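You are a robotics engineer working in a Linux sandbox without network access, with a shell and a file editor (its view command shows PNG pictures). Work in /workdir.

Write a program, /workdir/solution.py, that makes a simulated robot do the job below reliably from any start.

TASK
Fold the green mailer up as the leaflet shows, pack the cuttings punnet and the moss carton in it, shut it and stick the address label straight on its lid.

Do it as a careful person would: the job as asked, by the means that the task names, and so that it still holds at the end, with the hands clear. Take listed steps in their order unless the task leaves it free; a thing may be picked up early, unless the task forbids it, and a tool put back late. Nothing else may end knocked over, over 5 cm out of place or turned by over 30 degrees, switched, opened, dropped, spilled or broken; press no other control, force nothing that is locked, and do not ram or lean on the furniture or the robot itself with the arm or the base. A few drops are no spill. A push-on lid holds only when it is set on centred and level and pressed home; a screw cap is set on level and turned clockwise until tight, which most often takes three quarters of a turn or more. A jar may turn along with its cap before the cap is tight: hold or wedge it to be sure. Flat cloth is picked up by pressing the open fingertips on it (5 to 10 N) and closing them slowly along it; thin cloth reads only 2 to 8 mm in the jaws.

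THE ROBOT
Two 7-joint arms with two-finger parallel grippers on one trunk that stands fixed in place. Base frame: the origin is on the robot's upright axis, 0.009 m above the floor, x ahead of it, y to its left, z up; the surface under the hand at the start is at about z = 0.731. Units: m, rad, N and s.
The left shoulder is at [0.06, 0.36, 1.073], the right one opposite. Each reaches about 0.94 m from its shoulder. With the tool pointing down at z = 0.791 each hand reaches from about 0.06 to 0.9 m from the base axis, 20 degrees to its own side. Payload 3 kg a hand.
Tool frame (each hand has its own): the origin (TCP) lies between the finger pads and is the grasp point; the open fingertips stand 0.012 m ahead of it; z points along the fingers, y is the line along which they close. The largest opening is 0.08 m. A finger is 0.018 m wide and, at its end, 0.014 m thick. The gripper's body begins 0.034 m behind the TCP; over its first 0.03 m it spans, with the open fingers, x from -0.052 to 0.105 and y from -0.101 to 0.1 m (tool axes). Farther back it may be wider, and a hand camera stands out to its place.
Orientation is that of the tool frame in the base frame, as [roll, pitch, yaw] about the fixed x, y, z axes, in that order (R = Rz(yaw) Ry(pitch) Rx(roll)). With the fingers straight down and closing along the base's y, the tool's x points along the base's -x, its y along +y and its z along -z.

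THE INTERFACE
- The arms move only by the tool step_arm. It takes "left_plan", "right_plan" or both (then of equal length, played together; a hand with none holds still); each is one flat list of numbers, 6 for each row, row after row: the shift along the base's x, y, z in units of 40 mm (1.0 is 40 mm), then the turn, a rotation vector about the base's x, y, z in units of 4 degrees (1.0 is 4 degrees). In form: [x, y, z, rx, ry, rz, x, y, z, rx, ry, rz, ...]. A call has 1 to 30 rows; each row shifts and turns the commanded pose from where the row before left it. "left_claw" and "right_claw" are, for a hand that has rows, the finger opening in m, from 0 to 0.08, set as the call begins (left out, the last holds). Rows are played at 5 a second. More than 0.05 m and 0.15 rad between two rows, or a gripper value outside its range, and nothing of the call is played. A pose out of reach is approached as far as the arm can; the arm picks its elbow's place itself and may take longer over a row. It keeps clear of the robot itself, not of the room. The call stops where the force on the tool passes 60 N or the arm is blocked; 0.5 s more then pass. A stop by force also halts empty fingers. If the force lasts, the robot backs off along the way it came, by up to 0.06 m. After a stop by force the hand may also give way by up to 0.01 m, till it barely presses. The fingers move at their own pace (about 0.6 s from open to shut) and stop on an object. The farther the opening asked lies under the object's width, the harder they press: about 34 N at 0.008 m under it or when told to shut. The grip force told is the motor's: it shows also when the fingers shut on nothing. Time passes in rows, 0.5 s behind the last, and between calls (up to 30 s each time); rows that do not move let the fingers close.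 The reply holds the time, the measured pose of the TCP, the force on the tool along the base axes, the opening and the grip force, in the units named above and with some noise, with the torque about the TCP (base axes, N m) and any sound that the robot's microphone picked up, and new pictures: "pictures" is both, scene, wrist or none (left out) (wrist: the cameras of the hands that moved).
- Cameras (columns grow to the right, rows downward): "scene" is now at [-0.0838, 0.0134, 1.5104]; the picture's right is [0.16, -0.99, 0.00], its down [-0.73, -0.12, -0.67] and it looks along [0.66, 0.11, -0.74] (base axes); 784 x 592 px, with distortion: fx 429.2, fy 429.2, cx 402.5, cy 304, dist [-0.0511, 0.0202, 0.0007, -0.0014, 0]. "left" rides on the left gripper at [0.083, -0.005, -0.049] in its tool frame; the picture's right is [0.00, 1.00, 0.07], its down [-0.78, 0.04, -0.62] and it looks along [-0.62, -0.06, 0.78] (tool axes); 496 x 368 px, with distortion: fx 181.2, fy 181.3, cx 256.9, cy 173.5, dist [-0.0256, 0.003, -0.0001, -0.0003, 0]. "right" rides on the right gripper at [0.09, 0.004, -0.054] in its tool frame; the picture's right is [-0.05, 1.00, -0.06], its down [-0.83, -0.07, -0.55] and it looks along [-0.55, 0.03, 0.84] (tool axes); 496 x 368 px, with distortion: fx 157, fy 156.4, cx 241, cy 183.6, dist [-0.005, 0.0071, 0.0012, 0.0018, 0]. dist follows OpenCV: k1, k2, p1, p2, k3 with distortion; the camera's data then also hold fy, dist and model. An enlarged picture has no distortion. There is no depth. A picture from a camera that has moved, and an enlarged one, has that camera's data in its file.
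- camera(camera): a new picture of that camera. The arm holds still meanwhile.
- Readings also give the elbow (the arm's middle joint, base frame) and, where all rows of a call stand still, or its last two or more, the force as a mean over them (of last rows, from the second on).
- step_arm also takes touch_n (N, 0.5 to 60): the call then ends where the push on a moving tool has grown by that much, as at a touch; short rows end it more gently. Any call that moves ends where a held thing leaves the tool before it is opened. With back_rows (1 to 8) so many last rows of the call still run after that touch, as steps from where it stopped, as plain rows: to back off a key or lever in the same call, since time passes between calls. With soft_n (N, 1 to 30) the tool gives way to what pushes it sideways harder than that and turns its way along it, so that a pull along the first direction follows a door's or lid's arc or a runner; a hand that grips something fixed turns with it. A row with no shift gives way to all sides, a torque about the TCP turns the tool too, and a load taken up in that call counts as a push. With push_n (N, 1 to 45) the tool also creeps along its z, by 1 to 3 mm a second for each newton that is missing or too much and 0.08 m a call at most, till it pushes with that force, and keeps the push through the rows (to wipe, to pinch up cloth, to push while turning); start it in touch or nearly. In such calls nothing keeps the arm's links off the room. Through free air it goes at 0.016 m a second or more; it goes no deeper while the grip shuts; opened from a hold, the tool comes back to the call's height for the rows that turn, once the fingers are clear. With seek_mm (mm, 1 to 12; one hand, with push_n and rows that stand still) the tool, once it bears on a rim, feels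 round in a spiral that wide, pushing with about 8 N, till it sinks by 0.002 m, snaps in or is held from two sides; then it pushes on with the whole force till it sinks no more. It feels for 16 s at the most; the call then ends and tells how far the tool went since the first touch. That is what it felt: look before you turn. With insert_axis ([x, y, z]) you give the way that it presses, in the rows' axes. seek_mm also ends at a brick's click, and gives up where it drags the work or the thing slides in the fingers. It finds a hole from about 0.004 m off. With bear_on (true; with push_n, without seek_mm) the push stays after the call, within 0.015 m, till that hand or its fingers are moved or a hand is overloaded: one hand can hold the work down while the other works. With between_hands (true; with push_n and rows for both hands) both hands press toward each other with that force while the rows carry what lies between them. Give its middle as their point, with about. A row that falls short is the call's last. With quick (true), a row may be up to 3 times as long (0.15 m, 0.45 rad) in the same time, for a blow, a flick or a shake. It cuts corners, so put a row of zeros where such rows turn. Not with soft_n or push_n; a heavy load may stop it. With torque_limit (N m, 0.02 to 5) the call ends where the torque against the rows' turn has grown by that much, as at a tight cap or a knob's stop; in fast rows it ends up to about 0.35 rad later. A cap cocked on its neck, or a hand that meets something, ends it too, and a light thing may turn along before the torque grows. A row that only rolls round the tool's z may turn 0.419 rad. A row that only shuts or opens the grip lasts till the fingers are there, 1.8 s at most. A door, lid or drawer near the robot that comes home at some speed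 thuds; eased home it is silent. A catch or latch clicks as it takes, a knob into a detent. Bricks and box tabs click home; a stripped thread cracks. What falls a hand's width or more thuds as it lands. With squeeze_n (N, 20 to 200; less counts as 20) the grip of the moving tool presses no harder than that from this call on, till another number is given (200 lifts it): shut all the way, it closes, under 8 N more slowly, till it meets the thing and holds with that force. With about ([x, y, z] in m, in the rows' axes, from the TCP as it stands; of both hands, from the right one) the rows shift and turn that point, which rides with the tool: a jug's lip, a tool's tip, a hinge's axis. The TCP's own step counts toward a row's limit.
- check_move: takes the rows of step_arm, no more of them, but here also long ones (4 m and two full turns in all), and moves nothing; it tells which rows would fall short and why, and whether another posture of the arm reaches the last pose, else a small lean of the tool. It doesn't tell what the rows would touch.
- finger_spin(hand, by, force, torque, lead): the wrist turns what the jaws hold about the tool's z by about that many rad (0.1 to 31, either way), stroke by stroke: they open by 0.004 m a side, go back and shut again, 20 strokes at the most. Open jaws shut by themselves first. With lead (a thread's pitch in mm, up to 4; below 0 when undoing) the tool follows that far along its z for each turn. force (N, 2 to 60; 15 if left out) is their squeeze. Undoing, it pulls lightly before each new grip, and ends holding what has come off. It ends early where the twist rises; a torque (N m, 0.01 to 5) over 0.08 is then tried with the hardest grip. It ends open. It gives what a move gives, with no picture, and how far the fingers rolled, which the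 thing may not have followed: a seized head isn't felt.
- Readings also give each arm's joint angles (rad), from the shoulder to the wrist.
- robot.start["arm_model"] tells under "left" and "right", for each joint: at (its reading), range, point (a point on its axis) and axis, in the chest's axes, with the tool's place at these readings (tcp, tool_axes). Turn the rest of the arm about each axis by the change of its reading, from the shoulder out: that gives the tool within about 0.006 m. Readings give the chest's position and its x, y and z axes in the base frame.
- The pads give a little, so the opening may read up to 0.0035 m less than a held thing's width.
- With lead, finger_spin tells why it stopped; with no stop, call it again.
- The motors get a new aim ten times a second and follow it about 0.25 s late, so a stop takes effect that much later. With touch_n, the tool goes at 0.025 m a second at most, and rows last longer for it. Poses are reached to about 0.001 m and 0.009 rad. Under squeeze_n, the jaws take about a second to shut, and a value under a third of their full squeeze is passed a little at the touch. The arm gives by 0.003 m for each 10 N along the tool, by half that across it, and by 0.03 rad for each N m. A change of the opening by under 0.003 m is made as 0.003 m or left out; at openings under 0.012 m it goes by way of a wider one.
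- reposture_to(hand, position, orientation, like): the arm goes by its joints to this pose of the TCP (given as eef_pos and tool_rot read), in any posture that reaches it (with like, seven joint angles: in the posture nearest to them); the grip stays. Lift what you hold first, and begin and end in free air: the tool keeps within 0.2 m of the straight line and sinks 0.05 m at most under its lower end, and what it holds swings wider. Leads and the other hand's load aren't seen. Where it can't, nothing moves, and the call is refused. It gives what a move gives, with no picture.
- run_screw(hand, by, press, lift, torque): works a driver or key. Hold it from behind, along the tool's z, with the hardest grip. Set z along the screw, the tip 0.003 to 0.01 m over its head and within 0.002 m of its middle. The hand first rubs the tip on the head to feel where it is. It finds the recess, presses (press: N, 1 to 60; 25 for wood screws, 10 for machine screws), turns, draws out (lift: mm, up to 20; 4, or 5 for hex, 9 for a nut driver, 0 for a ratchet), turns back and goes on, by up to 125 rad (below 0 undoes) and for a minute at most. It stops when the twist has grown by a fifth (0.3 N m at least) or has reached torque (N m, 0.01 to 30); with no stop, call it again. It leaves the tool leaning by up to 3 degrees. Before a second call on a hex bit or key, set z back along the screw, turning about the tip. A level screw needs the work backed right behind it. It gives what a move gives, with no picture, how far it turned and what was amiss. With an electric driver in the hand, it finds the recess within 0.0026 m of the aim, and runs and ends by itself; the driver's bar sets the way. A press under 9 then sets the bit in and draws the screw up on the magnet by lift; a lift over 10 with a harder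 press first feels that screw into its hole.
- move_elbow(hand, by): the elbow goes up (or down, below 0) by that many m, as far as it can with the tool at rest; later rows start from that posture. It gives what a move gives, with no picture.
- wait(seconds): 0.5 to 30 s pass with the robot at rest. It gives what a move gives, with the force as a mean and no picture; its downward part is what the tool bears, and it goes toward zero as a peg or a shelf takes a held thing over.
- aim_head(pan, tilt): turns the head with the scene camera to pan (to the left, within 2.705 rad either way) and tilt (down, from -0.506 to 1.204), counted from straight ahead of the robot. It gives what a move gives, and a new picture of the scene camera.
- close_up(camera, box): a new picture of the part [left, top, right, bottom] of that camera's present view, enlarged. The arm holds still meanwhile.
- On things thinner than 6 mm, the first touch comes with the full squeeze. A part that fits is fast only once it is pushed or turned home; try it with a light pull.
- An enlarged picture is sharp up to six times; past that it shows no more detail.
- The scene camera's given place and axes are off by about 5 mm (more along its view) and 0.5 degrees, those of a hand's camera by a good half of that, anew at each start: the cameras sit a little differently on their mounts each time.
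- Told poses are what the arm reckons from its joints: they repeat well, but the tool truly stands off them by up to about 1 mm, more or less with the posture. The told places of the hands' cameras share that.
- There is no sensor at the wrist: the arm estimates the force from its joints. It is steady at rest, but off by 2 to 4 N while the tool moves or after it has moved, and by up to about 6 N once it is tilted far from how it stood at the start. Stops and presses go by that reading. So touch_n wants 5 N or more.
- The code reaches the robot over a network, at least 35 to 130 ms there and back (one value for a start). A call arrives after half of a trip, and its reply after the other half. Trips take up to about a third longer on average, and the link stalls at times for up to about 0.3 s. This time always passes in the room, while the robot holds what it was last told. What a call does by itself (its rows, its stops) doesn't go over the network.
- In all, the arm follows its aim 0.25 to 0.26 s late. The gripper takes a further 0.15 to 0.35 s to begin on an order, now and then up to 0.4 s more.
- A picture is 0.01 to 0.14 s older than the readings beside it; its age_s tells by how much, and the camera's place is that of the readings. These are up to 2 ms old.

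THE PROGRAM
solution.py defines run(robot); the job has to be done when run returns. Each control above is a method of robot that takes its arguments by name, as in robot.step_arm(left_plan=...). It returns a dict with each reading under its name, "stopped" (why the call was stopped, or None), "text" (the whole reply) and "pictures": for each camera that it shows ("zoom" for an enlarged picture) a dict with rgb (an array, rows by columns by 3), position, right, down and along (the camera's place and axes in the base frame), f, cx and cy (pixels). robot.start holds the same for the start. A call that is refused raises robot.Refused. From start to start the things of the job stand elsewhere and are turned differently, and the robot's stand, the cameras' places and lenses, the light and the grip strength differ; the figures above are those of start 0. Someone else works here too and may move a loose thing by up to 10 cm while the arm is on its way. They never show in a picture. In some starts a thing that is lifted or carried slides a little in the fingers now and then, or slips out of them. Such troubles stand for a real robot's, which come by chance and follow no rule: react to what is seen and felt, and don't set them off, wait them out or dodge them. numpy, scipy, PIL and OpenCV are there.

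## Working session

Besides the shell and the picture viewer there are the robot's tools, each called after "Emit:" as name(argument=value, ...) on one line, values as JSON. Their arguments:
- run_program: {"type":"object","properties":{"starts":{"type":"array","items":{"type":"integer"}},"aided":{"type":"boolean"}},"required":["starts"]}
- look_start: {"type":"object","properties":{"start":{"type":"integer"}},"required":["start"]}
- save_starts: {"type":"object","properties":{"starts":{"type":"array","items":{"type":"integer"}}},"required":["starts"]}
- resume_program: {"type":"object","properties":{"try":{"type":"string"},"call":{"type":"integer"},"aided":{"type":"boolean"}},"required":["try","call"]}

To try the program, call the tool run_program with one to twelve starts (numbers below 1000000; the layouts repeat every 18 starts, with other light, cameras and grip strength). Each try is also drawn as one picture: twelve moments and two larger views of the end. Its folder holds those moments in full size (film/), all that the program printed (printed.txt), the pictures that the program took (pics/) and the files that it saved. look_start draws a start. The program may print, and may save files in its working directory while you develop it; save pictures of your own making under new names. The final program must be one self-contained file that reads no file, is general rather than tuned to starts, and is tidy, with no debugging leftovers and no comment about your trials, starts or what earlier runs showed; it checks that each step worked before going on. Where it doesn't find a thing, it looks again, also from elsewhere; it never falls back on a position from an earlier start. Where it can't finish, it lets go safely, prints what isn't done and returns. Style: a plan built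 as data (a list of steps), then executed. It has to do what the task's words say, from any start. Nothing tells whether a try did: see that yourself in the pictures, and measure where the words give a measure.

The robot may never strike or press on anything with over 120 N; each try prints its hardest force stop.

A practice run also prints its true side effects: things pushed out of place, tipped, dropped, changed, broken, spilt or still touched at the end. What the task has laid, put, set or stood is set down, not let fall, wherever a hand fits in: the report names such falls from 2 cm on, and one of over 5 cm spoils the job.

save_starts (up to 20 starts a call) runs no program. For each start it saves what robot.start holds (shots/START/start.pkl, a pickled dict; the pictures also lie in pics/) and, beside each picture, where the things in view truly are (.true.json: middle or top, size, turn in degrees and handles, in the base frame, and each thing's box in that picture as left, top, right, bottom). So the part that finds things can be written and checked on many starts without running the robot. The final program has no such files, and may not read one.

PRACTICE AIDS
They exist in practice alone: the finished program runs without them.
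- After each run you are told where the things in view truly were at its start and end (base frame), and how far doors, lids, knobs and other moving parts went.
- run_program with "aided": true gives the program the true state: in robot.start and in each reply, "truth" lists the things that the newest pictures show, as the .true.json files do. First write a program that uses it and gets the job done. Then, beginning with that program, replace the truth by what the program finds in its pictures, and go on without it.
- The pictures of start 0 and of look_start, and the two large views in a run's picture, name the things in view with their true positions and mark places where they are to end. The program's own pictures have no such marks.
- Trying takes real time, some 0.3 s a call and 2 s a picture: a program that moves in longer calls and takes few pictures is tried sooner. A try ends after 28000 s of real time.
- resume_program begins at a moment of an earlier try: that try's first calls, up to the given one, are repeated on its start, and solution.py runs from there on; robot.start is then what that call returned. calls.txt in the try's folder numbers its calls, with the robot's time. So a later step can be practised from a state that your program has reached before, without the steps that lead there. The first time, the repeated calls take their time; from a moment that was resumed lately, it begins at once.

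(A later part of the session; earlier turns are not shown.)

Emit:
resume_program(try="042_start1", call=245, aided=true)

```text
start 1: the program ran to its end; ended at 771 s after 277 calls; force stops 0; side effects: none; picture: runs/043_start1/film.png
truly, at the start (base frame, m): green mailer middle [0.487, 0.145, 0.736], turned -99.0 degrees; cuttings punnet middle [0.497, -0.423, 0.746], turned -39.0 degrees; green mailer inside top [0.491, 0.144, 0.738], turned -99.0 degrees; moss carton middle [0.371, -0.183, 0.743], turned 68.0 degrees; address label middle [0.491, -0.254, 0.81], turned -81.0 degrees; label feeder middle [0.536, -0.247, 0.772], turned -81.0 degrees; mailer leaflet middle [0.689, -0.357, 0.876], turned -103.0 degrees; light switch rocker middle [0.873, 0.11, 1.188], turned to 7.0 degrees (shut -7.0, open 7.0); green mailer right inner wall middle [0.457, -0.042, 0.736], turned to -0.0 degrees (shut 90.0, open 0.0); green mailer back wall middle [0.57, 0.131, 0.736], turned to -0.0 degrees (shut 90.0, open 0.0); green mailer left back ear middle [0.585, 0.238, 0.736], turned to 0.0 degrees (shut 90.0, open 0.0); green mailer lid middle [0.65, 0.118, 0.736], turned to -0.0 degrees (shut 90.0, open 0.0); green mailer left lid wing middle [0.666, 0.217, 0.736], turned to 0.0 degrees (shut 90.0, open 0.0); green mailer right wall top middle [0.463, -0.008, 0.736], turned to -0.0 degrees (shut 90.0, open 0.0); clear pane middle [0.295, -0.527, 0.793], turned -138.0 degrees; green mailer left outer wall middle [0.507, 0.263, 0.736], turned to -0.0 degrees (shut 90.0, open 0.0)
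truly, at the end (base frame, m): green mailer middle [0.474, 0.163, 0.736], turned -100.0 degrees; cuttings punnet middle [0.475, 0.159, 0.749], turned 80.0 degrees; address label middle [0.491, -0.254, 0.81], turned -81.0 degrees; corner post middle [0.504, -0.581, 0.804], turned -102.0 degrees; mailer leaflet middle [0.689, -0.357, 0.876], turned -103.0 degrees; corner post middle [0.496, -0.618, 0.804], turned -102.0 degrees; green mailer left lid wing middle [0.483, 0.237, 0.811], turned to 97.7 degrees (shut 90.0, open 0.0); green mailer left wall top middle [0.488, 0.248, 0.799], turned to 94.8 degrees (shut 90.0, open 0.0); corner post middle [0.488, -0.655, 0.804], turned -102.0 degrees; clear pane middle [0.349, -0.586, 0.793], turned -138.0 degrees; green mailer tuck flap middle [0.42, 0.173, 0.847], turned to 61.9 degrees (shut 90.0, open 0.0); clear pane middle [0.323, -0.558, 0.793], turned -138.0 degrees; clear pane middle [0.374, -0.614, 0.793], turned -138.0 degrees; clear pane middle [0.295, -0.527, 0.793], turned -138.0 degrees; green mailer left outer wall middle [0.488, 0.251, 0.768], turned to 89.6 degrees (shut 90.0, open 0.0); label feeder middle [0.536, -0.247, 0.772], turned -81.0 degrees
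truly, parts that move: light switch rocker turns from -7 (shut) to 7 (open) degrees: 7 at the start, 7 to 7 on the way, 7 at the end; green mailer right inner wall turns from 90 (shut) to 0 (open) degrees: -0 at the start, -0 to 110.6 on the way, 89.9 at the end; green mailer back wall turns from 90 (shut) to 0 (open) degrees: -0 at the start, -0 to 145.3 on the way, 91 at the end; green mailer left back ear turns from 90 (shut) to 0 (open) degrees: 0 at the start, -19.5 to 149.3 on the way, 89.5 at the end; green mailer lid turns from 90 (shut) to 0 (open) degrees: -0 at the start, -87.5 to 85.8 on the way, 52.1 at the end; green mailer left lid wing turns from 90 (shut) to 0 (open) degrees: 0 at the start, 0 to 165.8 on the way, 97.7 at the end; green mailer right wall top turns from 90 (shut) to 0 (open) degrees: -0 at the start, -0.4 to 91.9 on the way, 89.5 at the end; green mailer left outer wall turns from 90 (shut) to 0 (open) degrees: -0 at the start, -2 to 90.4 on the way, 89.6 at the end
Could not shut the lid: the lid stands at 51 degrees
Not done: shut the lid, set the box clear, stick the label on, press the label down.
```

```bash
cd /workdir; cat $(ls -d runs/* | tail -1)/log.txt | cut -c1-150 | tail -n +18
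```

```text
52 420s p35 r 119,-20,95 g47 F0,2,2 o-2,-1,4 row=87 rwt=12 riw=4
55 425s p37 r 70,-20,56 g47 F-1,2,4 o-1,-1,6 row=90 rwt=74 riw=20
58 426s p39 r 71,-20,46 g41 F0,2,3 o0,-1,6 rwt=77 riw=39
61 428s p41 r 75,-20,41 g35 F0,1,3 o-1,-1,6 box=2,-1,0,0,0 rwt=90
64 430s p43 r 79,-20,37 g26 F1,1,2 o0,-1,6 bw=84 riw=57
67 432s p45 r 81,-19,36 g17 F2,-1,6 o-2,-2,5 riw=76
70 434s p47 r 85,-19,36 g10 F1,-1,11 o1,-1,6 rwt=69 riw=111
73 436s p49 r 86,-19,36 g9 F-1,0,0 o0,-2,5
74 438s   > heard: click
76 438s p51 r 85,-19,28 g10 F2,0,17 o-1,-1,5 bw=88 rwt=82 riw=98
79 441s p53 r 86,-19,28 g29 F0,2,1 o0,-1,5
82 443s p55 r 87,-20,85 g29 F0,2,2 o-1,-2,6
85 445s p57 r 87,-20,86 g0 F-1,1,2 o0,-1,5
88 446s p59 r 86,-19,72 g0 F0,1,1 o0,-1,5
91 448s p61 r 86,-20,65 g0 F3,-3,15 o0,-1,5 rwt=90 riw=90
94 449s p63 r 87,-20,101 g0 F0,0,-1 o0,-1,4
94 449s STEP 13 roll the left wall in | before: 7 17
103 463s   look 065 0.89 d=0.8,-0.7,0.4 rbe=89(96) 
110 470s   look 068 0.82 d=0.7,-1.1,0.7 
124 499s   > heard: click
130 508s STEP 14 fold the left wing | before: 19 7
135 512s   look 071 0.79 d=0.1,-0.2,0.7 lfe=90 low=90 lwt=92 liw=88 row=90(98) 
148 543s   look 074 0.75 d=1.2,-1.1,0.8 lbe=93? llw=98 
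148 543s STEP 15 fold the right wing | before: 6 5
153 548s   look 077 0.72 d=0.0,-1.2,0.5 
163 562s   look 080 0.74 d=1.9,-2.5,-0.4 
176 591s   look 083 0.65 d=1.2,-0.5,-0.3 rlw=97 
176 591s STEP 16 draw the box near | before: 22 8
177 594s STEP 17 fold the tuck flap | before: 4 4
180 594s   look 086 0.65 d=1.0,-0.9,-0.7 
190 608s   look 089 0.79 d=2.0,-1.4,0.7 
203 638s   look 092 0.70 d=3.2,-1.7,-0.6 tilt1! l=-53 tf=68 row=85? 
203 638s STEP 18 pack the punnet | before: 21 6
206 644s   find punnet 095_right 0.87 [-1. -1.] 0
221 671s   look 096 0.70 d=1.7,-1.4,-0.2 
221 671s STEP 19 pack the carton | before: 20 4
224 676s   find carton 099_right 0.70 [-1. -0.] 0
238 700s   look 100 0.66 d=1.8,-1.4,-0.2 
238 700s STEP 20 shut the lid | before: 20 3
244 706s   look 103 0.81 d=1.3,-0.6,0.4 row=93? 
247 706s   look 106 0.80 d=1.3,-0.6,0.4 rbe=83? 
267 749s   look 109 0.81 d=2.3,-0.3,-0.4 l=52 tf=62 
267 749s !! Could not shut the lid: the lid stands at 51 degrees
277 771s !! Not done: shut the lid, set the box clear, stick the label on, press the label down.
277 771s END
```

```bash
cd /workdir; wc -l src/*.py; cat runs/043_start1/calls.txt | sed -n 225,300p
```

```text
  209 src/a_motion.py
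  293 src/b_vision.py
   74 src/c_bench.py
  301 src/d_job.py
  169 src/dev.py
  472 src/e_steps.py
   67 src/f_plan.py
    0 src/x_test.py
 1585 total
225 334.6 s step_arm
226 336.2 s step_arm
227 337.3 s step_arm
228 340.7 s step_arm
229 346.3 s wait
230 347.3 s step_arm
231 348.8 s step_arm
232 350.0 s step_arm
233 351.8 s step_arm
234 354.6 s step_arm
235 365.3 s wait
236 367.5 s step_arm
237 368.9 s step_arm
238 369.0 s camera
239 369.2 s camera
240 369.3 s camera
241 372.2 s step_arm
242 374.8 s step_arm
243 378.0 s step_arm
244 381.2 s step_arm
245 382.2 s step_arm
246 383.4 s wait
247 385.2 s step_arm
248 385.3 s camera
249 385.4 s camera
250 387.3 s step_arm
251 387.4 s camera
252 387.5 s camera
253 390.6 s step_arm
254 390.7 s camera
255 390.8 s camera
256 392.9 s step_arm
257 393.0 s camera
258 393.1 s camera
259 396.1 s step_arm
260 396.2 s camera
261 396.4 s camera
262 396.5 s camera
263 396.6 s camera
264 396.7 s camera
265 399.5 s step_arm
266 399.6 s camera
267 399.7 s camera
268 401.1 s step_arm
269 401.2 s camera
270 401.4 s camera
271 403.1 s step_arm
272 403.2 s camera
273 403.4 s camera
274 405.2 s step_arm
275 405.3 s camera
276 405.4 s camera
277 405.6 s camera
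278 405.7 s camera
279 405.9 s camera
280 407.4 s step_arm
281 407.5 s camera
282 407.6 s camera
283 409.4 s step_arm
284 409.5 s camera
285 409.6 s camera
286 411.2 s step_arm
287 411.3 s camera
288 411.5 s camera
289 413.3 s step_arm
290 413.4 s camera
291 413.6 s camera
292 419.2 s step_arm
293 419.3 s camera
294 419.4 s camera
295 420.5 s step_arm
296 420.6 s camera
297 420.7 s camera
298 424.7 s step_arm
299 424.9 s camera
300 425.0 s camera
```

```bash
cd /workdir; cat src/e_steps.py
```

```text
# ---------------------------------------------------------------- holding the mailer

def sideways(hand, lean=78):
    """Axes of a hand that points at the mailer's end almost level, its camera on top."""
    return tool(outward(hand) + 180, lean_x=SIDE[hand] * lean)


def hold_panel(job, hand, y):
    """Presses a flat panel onto the table with a hand that leans back, out of the other one's way."""
    touching = job.box.pose(SIDE[hand] * 34, y, CARD + 5.5, tool(FRONT, lean_y=38))
    job.arms.go(hand, raised(touching, 40))
    job.arms.go(hand, raised(touching, 6), speed=STEADY)
    job.arms.go(hand, raised(touching, -8), speed=SLOW)


def hold_base(job, hand):
    job.park(hand, FRONT, jaws=64)
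    hold_panel(job, hand, 15)


def hold_back_wall(job, hand):
    hold_panel(job, hand, 78)


def hold_flap(job, hand):
    """Presses the flat side flap on this hand's side onto the table."""
    job.park(hand, jaws=70)
    touching = job.box.pose(SIDE[hand] * 166, 0, CARD + 3.6, tool(outward(hand), lean_x=SIDE[hand] * 24))
    job.arms.go(hand, raised(touching, 100), raised(touching, 60))
    job.arms.go(hand, raised(touching, 6), speed=STEADY)
    job.arms.go(hand, raised(touching, -10), speed=SLOW)


def hold_front(job, hand):
    """Takes the front wall between the fingers, which sets it upright and the mailer square to the hand."""
    arms, side = job.arms, SIDE[hand]
    job.park(OTHER[hand], FRONT)
    job.park(hand, jaws=44)
    job.look()
    pose = job.box.pose(side * 42, -HALF_DEPTH, 47, tool(outward(hand), side * 42))
    wide = shifted(pose, job.box.axes @ [0, -8, 0])
    arms.go(hand, raised(backed(wide, 40), 50), backed(wide, 40))
    arms.go(hand, wide, speed=STEADY)
    arms.go(hand, pose, speed=SLOW, jaws=16)
    if not 1 < arms.grip(hand, 0) < 6:
        raise Trouble('the front wall is not between the fingers')


def shove(job, hand, distance):
    """Pushes the box along by its side wall with both fingertips, which also sets it square to the hand."""
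    def at(x, z):
        return job.box.pose(SIDE[hand] * x, -8, z, sideways(hand))

    job.arms.go(hand, at(113, 89), at(113, 59), jaws=54)
    job.box = job.box.moved(-SIDE[hand] * distance)
    job.arms.go(hand, at(91.5, 59), speed=STEADY / 2)
    job.arms.go(hand, at(97, 59), at(97, 81), speed=STEADY)


def hold_end(job, hand):
    """Pushes the finished side wall to a known place, then presses on its narrow top, clear of the lid's way."""
    job.look()
    shove(job, hand, 5)
    touching = job.box.pose(SIDE[hand] * 83, -8, 75, sideways(hand))
    job.arms.go(hand, raised(touching, 6), speed=STEADY)
    job.arms.go(hand, raised(touching, -8), speed=SLOW)


# ---------------------------------------------------------------- folding

LID_HINGE = vec(52.5, 64.5)
SETTLING = 10
WAY = {'front wall': -1, 'back wall': 1}


def pusher(job, hand, x, corner, way, below, lean, aside):
    """Pose of a shut hand whose side lies against a card's edge (y, z) from the front (-1) or from behind (+1)."""
    camera, half = (0, FINGER) if hand == 'right' else (FRONT, 9)
    if hand == 'right':
        aside = max(aside, 20 * job.stretch(hand))
    out, z = half * heading(-lean) - below * heading(90 - lean)
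    return job.box.pose(x, corner[0] + way * out, corner[1] + z, tool(camera, aside, way * lean))


def wall_point(way, angle, reach):
    """The point (y, z) on the outer face of the front (-1) or back (+1) wall that lies this far from its hinge."""
    return (vec(HALF_DEPTH, CARD / 2) + reach * heading(angle) + CARD / 2 * heading(angle - 90)) * [way, 1]


def scoop(job, hand, wall, angle):
    """Lifts the overhanging front edge with the side of the fingers, so that the mailer bends at this wall's crease."""
    arms, hinge = job.arms, vec(-WAY[wall] * HALF_DEPTH, 0)
    edge = wall_point(1, job.angles['front wall'], WALL) - hinge
    first = azimuth(edge)

    def at(bend, overlap):
        corner = ((np.linalg.norm(edge) - overlap) * heading(bend) + hinge) * [-1, 1]
        return pusher(job, hand, 67, corner, -1, 15, 15 + corner[1] / 20, 8 if wall == 'back wall' else 0)

    arms.go(hand, raised(at(first, -14), 110), at(first, -14))
    arms.go(hand, *[at(bend, 5) for bend in sweep(first, angle)], speed=STEADY)
    arms.wait(4)
    arms.go(hand, *[at(bend, 5) for bend in sweep(angle, first + 20, 10)], at(first + 15, -20), speed=2 * STEADY)
    arms.go(hand, raised(arms.aim[hand], 50))


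def crease_walls(job, hand):
    """Gives the front and the back wall a first bend, so that a finger can get under them."""
    walls = dict.fromkeys(WAY, (0, 55))
    job.park(hand, jaws=0)
    job.look(walls)
    if job.angles['front wall'] < 25:
        scoop(job, hand, 'front wall', 75)
        job.look(walls)
        job.check('front wall', 25)
    if job.angles['back wall'] < 15:
        job.take_hold(hold_back_wall, OTHER[hand])
        job.look(walls)
        scoop(job, hand, 'back wall', 77)
    job.take_hold(hold_flap, hand)
    job.park(OTHER[hand], FRONT, jaws=0)
    job.look(walls)
    job.check('back wall', 15)


def raise_wall(job, hand, wall):
    """Folds the creased wall well over and holds it there, so that it springs back to nearly upright."""
    arms, way = job.arms, WAY[wall]
    length, x, leans, aside = (WALL + LID + TUCK, -20, (0, 15), -20) if way > 0 else (WALL, 45, (15, 0), 0)

    def at(angle, reach, below):
        lean = np.interp(angle, [45, 100], leans)
        if angle > 90 - lean:
            reach, below = reach - below, 0
        return pusher(job, hand, x, wall_point(way, angle, reach), way, below, lean, np.interp(angle, [45, 100], [0, aside]))

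    job.park(hand, FRONT if way > 0 else None, jaws=0)
    job.look({wall: (0, 100)})
    job.check(wall, 15)
    rest = job.angles[wall]
    beside = at(min(rest, 50), length + 14, 15)
    arms.go(hand, raised(beside, 90), beside)
    arms.go(hand, *[at(a, length - np.interp(a, [min(rest, 50), 70], [4, 1]), 15) for a in sweep(min(rest, 50), 126)],
            at(126, 52, 0), speed=2 * STEADY)
    arms.go(hand, at(132, 52, 0), at(140, 52, 0), at(150, 52, 0), speed=SLOW)
    arms.wait(SETTLING)
    arms.go(hand, at(126, 52, 0), *[at(a, length, 15) for a in sweep(122, 66, 10)], speed=2 * STEADY)
    arms.go(hand, raised(arms.aim[hand], 60))
    job.park(hand)
    job.look({wall: (20, 100)})
    job.check(wall, 68)


def fold_ears(job, hand):
    """Takes each ear at this end round, low down so that its wall stays up, then holds both in till they settle."""
    arms, side, ears = job.arms, SIDE[hand], (hand + ' front ear', hand + ' back ear')

    def at(x, y):
        lean = np.interp(x, [86, 119], [55, 44])
        return job.box.pose(side * x, y, np.interp(x, [86, 119, 130, 146], [23, 13, 13, 18]), sideways(hand, lean))

    def take_round(way, offset):
        """The finger's side that pushes the ear lies so far inward of the fingertips' middle."""
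        arc = (128, 38), (119, 25), (110, 17), (102, 14)
        arms.go(hand, *[at(x, way * (y + offset)) for x, y in arc], speed=STEADY / 2)
        arms.wait(5)
        arms.go(hand, at(146, way * 20), speed=2 * STEADY)

    job.park(hand, FRONT - side * 30, jaws=80)
    job.look()
    arms.go(hand, raised(at(150, 30), 70), at(146, 40))
    arms.go(hand, at(128, 40), speed=STEADY)
    arms.grip(hand, 26)
    take_round(1, -13)
    arms.go(hand, *[at(146, -82)] * 3, jaws=0)
    arms.go(hand, at(130, -82), speed=STEADY)
    take_round(-1, FINGER)
    arms.go(hand, *[at(146, 0)] * 4, jaws=80)
    arms.go(hand, at(116, 0), speed=STEADY)
    arms.grip(hand, 52)
    arms.go(hand, at(86, 0), at(61, 0), speed=STEADY / 2)
    arms.wait(SETTLING)
    arms.go(hand, at(86, 0), at(100, 0), speed=STEADY / 2)
    arms.go(hand, at(146, 0), raised(at(150, 0), 70))
    job.look(dict.fromkeys(ears, (0, 110)))
    for ear in ears:
        job.check(ear, 70)


def right_back_wall(job, hand):
    """Nudges the back wall forward, since a crease stays where it was last pushed to."""
    arms = job.arms

    def at(angle):
        return pusher(job, hand, -20, wall_point(1, angle, WALL + LID + TUCK), 1, 20, 0, 0)

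    job.park(hand, FRONT, jaws=0)
    arms.go(hand, raised(arms.aim[hand], 110), raised(at(58), 90), at(58))
    arms.go(hand, *map(at, sweep(58, 94)), *map(at, sweep(94, 76)), speed=2 * STEADY)
    arms.go(hand, raised(at(76), 60))
    job.angles['back wall'] = 86


def roll_side(job, hand):
    """Raises the side wall at this end and rolls its inner half over the ears till its tab clicks into the base."""
    arms, side, holder = job.arms, SIDE[hand], OTHER[hand]
    job.look({'front wall': (85, 95)})
    box, flat = job.box, arms.aim[holder]

    def at(corner, lean, offset, skew=0):
        """The pose in which the point of the fingertips that lies so far inward of their middle is at (x, z)."""
        x, z = corner + offset * heading(-lean)
        return box.pose(side * x, -20 - skew / 2, z, tool(FRONT - side * skew, side * lean, -12 * job.stretch(hand)))

    def lifting(angle, overlap):
        lean = np.interp(angle, [0, 30], [10, 20])
        edge = vec(HALF_LENGTH, 0) + (SIDE_FLAP - overlap) * heading(angle)
        corner = edge - np.interp(angle, [0, 90], [14, 20]) * heading(90 - lean)
        return at(np.maximum(corner, [0, 6.5]), lean, FINGER, np.interp(angle, [40, 80], [15, 0]))

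    def rolling(angle, rock=0):
        hinge = vec(HALF_LENGTH, WALL + CARD / 2) + 7 * heading(90 + angle / 2)
        corner = hinge + np.interp(angle, [120, 160], [37, 33]) * heading(90 + angle) + CARD / 2 * heading(angle)
        lean = np.interp(angle, [100, 160], [20, 0]) + rock
        jaws = (HALF_LENGTH + CARD / 2 - corner[0]) / heading(lean)[0] if angle > 90 else 47
        return at(corner, lean, jaws / 2 + np.interp(angle, [20, 70], [FINGER, 0])), jaws

    pivot, tilt = box.world([-side * HALF_LENGTH, 0, 0]), spin(box.axes @ [0, -side * 4.5, 0])
    arms.go(holder, (pivot + tilt @ (flat[0] - pivot), tilt @ flat[1]), speed=SLOW)
    arms.go(hand, raised(lifting(9, -14), 60), jaws=0)
    arms.go(hand, lifting(9, -14), speed=STEADY)
    arms.go(hand, *[lifting(a, 4) for a in sweep(9, 30)], speed=STEADY)
    arms.move({hand: [lifting(a, 4) for a in sweep(33, 100)], holder: [flat]}, STEADY)
    arms.go(hand, rolling(10)[0], jaws=47)
    arms.go(hand, *[rolling(a)[0] for a in sweep(10, 100)], speed=STEADY / 2)
    arms.heard = ''
    for angle in (120, 135, 150):
        pose, jaws = rolling(angle)
        arms.go(hand, pose, pose, speed=STEADY, jaws=jaws)
    arms.go(hand, *[rolling(165)[0]] * 4, jaws=0)
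    pose, _ = rolling(180)
    for _ in range(5):
        # Rocking the grip lifts the tab over the floor; in a light grip the fingers' roots then press it into its slot.
        arms.go(hand, *[rolling(180, rock)[0] for rock in (0, 0, 4, 8, 4, 0)], jaws=0)
        if arms.opening(hand) < 11:
            arms.grip(hand, 7)
            arms.go(hand, raised(pose, -10), raised(pose, -10), speed=SLOW)
        if 'click' in arms.heard:
            break
    arms.grip(hand, 30)
    arms.go(hand, raised(pose, 55), speed=2 * STEADY)
    arms.grip(hand, 0)
    arms.go(hand, raised(pose, 42), speed=STEADY)
    arms.go(hand, raised(pose, 27), speed=SLOW)
    arms.go(hand, raised(pose, 70))
    if 'click' not in arms.heard:
        raise Trouble('the tab did not click')
    job.angles.update({hand + ' ' + crease: 90 for crease in ('outer wall', 'wall top', 'inner wall')})


def fold_wing(job, hand):
    """Pushes the wing round with one finger and squeezes it against the lid till its crease settles."""
    arms, side, wing = job.arms, SIDE[hand], hand + ' lid wing'

    def at(angle):
        reach = 44 if angle <= 90 else 44 - FINGER
        x, y = vec(WING_HINGE, LID_HINGE[0] + 2) + reach * heading(-angle) + CARD / 2 * heading(90 - angle)
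        jaws = 52 if angle < 120 else LID_HINGE[0] + 2 + CARD / 2 - y
        axes = sideways(hand, np.interp(angle, [45, 120], [68, 78]))
        return job.box.pose(side * (x + 2), y + jaws / 2 + (FINGER if angle <= 90 else 0), 100, axes), jaws

    job.park(hand, FRONT - side * 30, jaws=52)
    job.look()
    behind = shifted(at(0)[0], job.box.axes @ [0, 14, 0])
    arms.go(hand, backed(behind, 90), backed(behind, 30))
    arms.go(hand, behind, speed=2 * STEADY)
    arms.go(hand, *[at(a)[0] for a in (*sweep(0, 90), *sweep(91, 119))], speed=STEADY / 2)
    for angle in (135, 150, 165, 140, 119):
        pose, jaws = at(angle)
        arms.go(hand, pose, pose, speed=STEADY, jaws=jaws)
        if angle > 160:
            arms.wait(SETTLING)
    arms.go(hand, backed(pose, 50), speed=STEADY)
    job.look({wing: (0, 120)})
    job.check(wing, 80)


def draw_near(job, hand):
    """Pushes the box along the table's edge to the packing place."""
    distance = job.box.local(job.packing.origin)[0] - 10
    if distance > 10:
        job.park(OTHER[hand])
        job.look()
        shove(job, hand, distance)


def flap_point(lid, flap, reach):
    """The point (y, z) of the tuck flap this far from its crease; both angles count forward from straight up."""
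    return LID_HINGE + LID * heading(90 + lid) + reach * heading(90 + lid + flap)


def open_lid(job, hand):
    """Takes the lid far back by its tuck flap, which creases the flap and makes room for packing."""
    arms = job.arms

    def at(part):
        lid, flap = rest + part * ((-90, 115) - rest)
        point = flap_point(lid, flap, 38)
        return job.box.pose(SIDE[hand] * 20, *point, tool(outward(hand), SIDE[hand] * 20, -lid - flap))

    job.park(hand, jaws=50)
    job.look()
    rest = vec(job.angles['lid'] + job.angles['back wall'] - 90, job.angles['tuck flap'])
    arms.go(hand, raised(arms.aim[hand], 100), backed(at(0), 45))
    arms.go(hand, at(0), speed=STEADY)
    if not 1 < arms.grip(hand, 0) < 6:
        raise Trouble('the tuck flap is not between the fingers')
    arms.go(hand, *map(at, np.linspace(0, 1, 16)), speed=STEADY)
    arms.wait(SETTLING)
    arms.go(hand, *map(at, np.linspace(1, 0.6, 7)), speed=STEADY)
    job.angles.update({'lid': -54, 'tuck flap': 68})
    arms.grip(hand, 40)
    arms.go(hand, backed(arms.aim[hand], 45))
    job.park(hand)
    job.look({'lid': (-70, 0), 'tuck flap': (0, 90)})
    job.check('lid', -90, -35)


def shut_lid(job, hand):
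    """Brings the lid over by its tuck flap, which the front finger curls inside the front wall, and presses it home."""
    arms, jaws = job.arms, 55

    def at(corner, lean, offset):
        """The pose in which the point of the fingertips that lies so far in front of their middle is at (y, z)."""
        y, z = corner + offset * heading(lean) + 3 * heading(90 + lean)
        return job.box.pose(SIDE[hand] * 8, y, z, tool(outward(hand), SIDE[hand] * 20, -lean))

    def curling(lid):
        flap = np.interp(lid, [-30, 40], [62, 112])
        outer = FINGER if lid + flap < 90 else 0
        corner = flap_point(lid, flap, 31 + outer) + CARD / 2 * heading(lid + flap)
        return at(corner, np.interp(lid, [-50, -30], [25, 15]), jaws / 2 + outer)

    job.park(hand, jaws=jaws)
    job.look({'lid': (-70, 90), 'tuck flap': (40, 100)})
    job.take_hold(hold_end, OTHER[hand])
    rest = min(job.angles['lid'] - 5, 40)
    behind = shifted(curling(rest), job.box.axes @ [0, 20, 0])
    arms.go(hand, raised(arms.aim[hand], 80), raised(behind, 50))
    arms.go(hand, behind, speed=2 * STEADY)
    arms.go(hand, *map(curling, sweep(rest, 66, 4)), speed=STEADY)
    for opening, lean, corner in ((63, 8, (10.9, 84.7)), (71, 2, (9.5, 81.8))):
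        arms.go(hand, at(vec(*corner), lean, -opening / 2), speed=SLOW, jaws=opening)
    job.take_hold()
    home = at(vec(6, WALL + CARD), 0, -opening / 2)
    arms.go(hand, home, raised(home, -6), speed=SLOW)
    arms.wait(SETTLING)
    arms.go(hand, raised(home, 14), speed=SLOW)
    job.park(hand)
    job.angles.update(dict.fromkeys(('lid', 'tuck flap'), 90))
    job.look({'lid': (30, 90)})
    job.check('lid', 84)


# ---------------------------------------------------------------- packing and labelling

LABEL_PLACE = vec(22, 0, WALL + CARD)
PEELING, PINNING = tool(180, lean_y=-57), turn('z', 45) @ tool(0, 30)
PINNING_ROOM = rim(oblong(0, 115, 0, 122))


def pack(job, hand, name):
    """Takes the thing by its long sides and sets it down in the middle of the box, on what is there already."""
    arms, height = job.arms, LOOKS[name].height
    room = job.bench.clearance(job.shapes('feeder') + [(job.box, part) for part in OPEN_BOX])
    place = hover(job, name, lambda seen: grasp_frame(room, seen))
    frame = grasp_frame(room, place)
    grasp = frame.pose(0, 0, height - 12, tool(0))
    arms.go(hand, raised(grasp, 20))
    if arms.go(hand, grasp, speed=STEADY / 2, touch_n=8):
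        raise Trouble('the fingers came down on something')
    arms.grip(hand, 0, squeeze_n=20)
    width = arms.grip(hand, 0)
    if not 30 < width < 52:
        raise Trouble('the %s is not between the fingers' % name)
    floor = CARD + sum(LOOKS[below].height for below in job.packed)
    goal = job.box.pose(-frame.local(place.origin)[0], 2, max(22, floor + height - 12), tool(outward(hand)))
    arms.go(hand, frame.pose(0, 0, 108, tool(0)), speed=2 * STEADY, carrying=True)
    arms.go(hand, *arms.flight(hand, raised(goal, 130)), raised(goal, 70), speed=2 * STEADY, carrying=True)
    arms.go(hand, raised(goal, 10), speed=STEADY / 2, carrying=True)
    arms.go(hand, goal, speed=SLOW, carrying=True)
    arms.grip(hand, width + 8)
    arms.go(hand, raised(goal, 70), speed=STEADY)
    arms.go(hand, raised(goal, 140), squeeze_n=200)
    job.packed.append(name)
    job.look({'lid': (-75, -30)})


def set_clear(job, hand):
    """Slides the shut box to where the left arm is not cramped in front of it and the right hand has room behind it."""
    room, outline = job.bench.clearance(job.shapes('feeder')), rim(OPEN_BOX[0])

    def lacking(frame):
        return max(430 - gap(frame, LEFT_SHOULDER), 12 - room(frame, PINNING_ROOM), 12 - room(frame, outline))

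    def toll(frame):
        tight = min(room(frame, outline), job.bench.inset(frame, outline).min())
        return max(0, 12 - tight) + abs(frame.yaw - job.box.yaw)

    job.park(hand)
    job.look()
    places = route(job.box, toll, lacking, 10, 5)
    if len(places) > 1:
        slide(job, hand, [place.moved(yaw=outward(hand)) for place in places], WALL + CARD, 3, 60)
        job.box = places[-1]


def stick_label(job, hand):
    """Peels the label off its feeder and lays it on the lid; the other hand pins it so that it leaves the fingers."""
    arms, helper = job.arms, OTHER[hand]
    job.park(hand)
    job.look()
    job.stand_aside(helper)
    feeder = job.places['feeder'].moved(z=LOOKS['feeder'].height)
    label = job.eyes.find(job.eyes.close_up(feeder, 130), 'label', feeder, (40, 40))
    if label is None:
        job.search_table('feeder')
        raise Trouble('the label is not where it was seen')
    arms.go(hand, *arms.flight(hand, label.pose(0, -70, 110, tool(180))), label.pose(0, -65, 60, PEELING), jaws=28)
    arms.go(hand, label.pose(0, -58, 6, PEELING), speed=STEADY)
    arms.go(hand, label.pose(0, -27, 6, PEELING), speed=STEADY / 2)
    arms.grip(hand, 0)
    arms.go(hand, *[label.pose(0, y, z, PEELING) for y, z in ((-32, 12), (-42, 27), (-60, 50))], speed=SLOW)
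    lid = job.box.moved(*LABEL_PLACE)
    arms.go(hand, raised(arms.aim[hand], 30), lid.pose(0, -14, 90, PEELING), lid.pose(0, -14, 60, PEELING), speed=2 * STEADY)
    job.park(helper, jaws=0)
    arms.go(hand, *[lid.pose(0, y, z, PEELING) for y, z in ((-14, 44), (-16, 35), (-21, 24), (-25, 14))], speed=SLOW)
    pin = lid.pose(-2, 27, 4.5, PINNING)
    arms.go(helper, (lid.world([130, 90, 85]), pin[1]), raised(pin, 30))
    arms.go(helper, raised(pin, 5), speed=STEADY)
    arms.go(helper, raised(pin, -6), speed=SLOW)
    arms.grip(hand, 8)
    arms.go(hand, lid.pose(0, -29, 16, PEELING), lid.pose(0, -50, 16, PEELING), speed=SLOW)
    arms.go(helper, backed(pin, 50), speed=2 * STEADY)
    job.park(helper)
    job.stand_aside(helper)
    arms.go(hand, lid.pose(0, -40, 50, PEELING), lid.pose(30, 0, 80, tool(180, 35, -25)), lid.pose(0, 20, 90, tool(180)))
    job.park(hand)


def press_label(job, hand):
    """Dabs the label down all over, and sees that it lies straight on a shut lid."""
    def seen():
        job.park(hand, jaws=0)
        job.look()
        lid = job.box.moved(z=LABEL_PLACE[2])
        label = job.eyes.find(job.eyes.close_up(lid, 130), 'label', lid, (70, 40))
        if label is None:
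            raise Trouble('the label is not on the lid')
        return label

    arms, label = job.arms, seen()
    arms.go(hand, label.pose(0, 0, 60, tool(outward(hand))))
    for y, x in itertools.product((24, 0, -24), (0, -16, 16)):
        dab = label.pose(x, y, 0, tool(outward(hand)))
        arms.go(hand, raised(dab, 5), speed=STEADY)
        arms.go(hand, raised(dab, -6), raised(dab, 5), speed=SLOW)
    if abs(wrapped(seen().yaw - job.box.yaw)) > 8:
        raise Trouble('the label is not straight')
    job.check('lid', 84)
```

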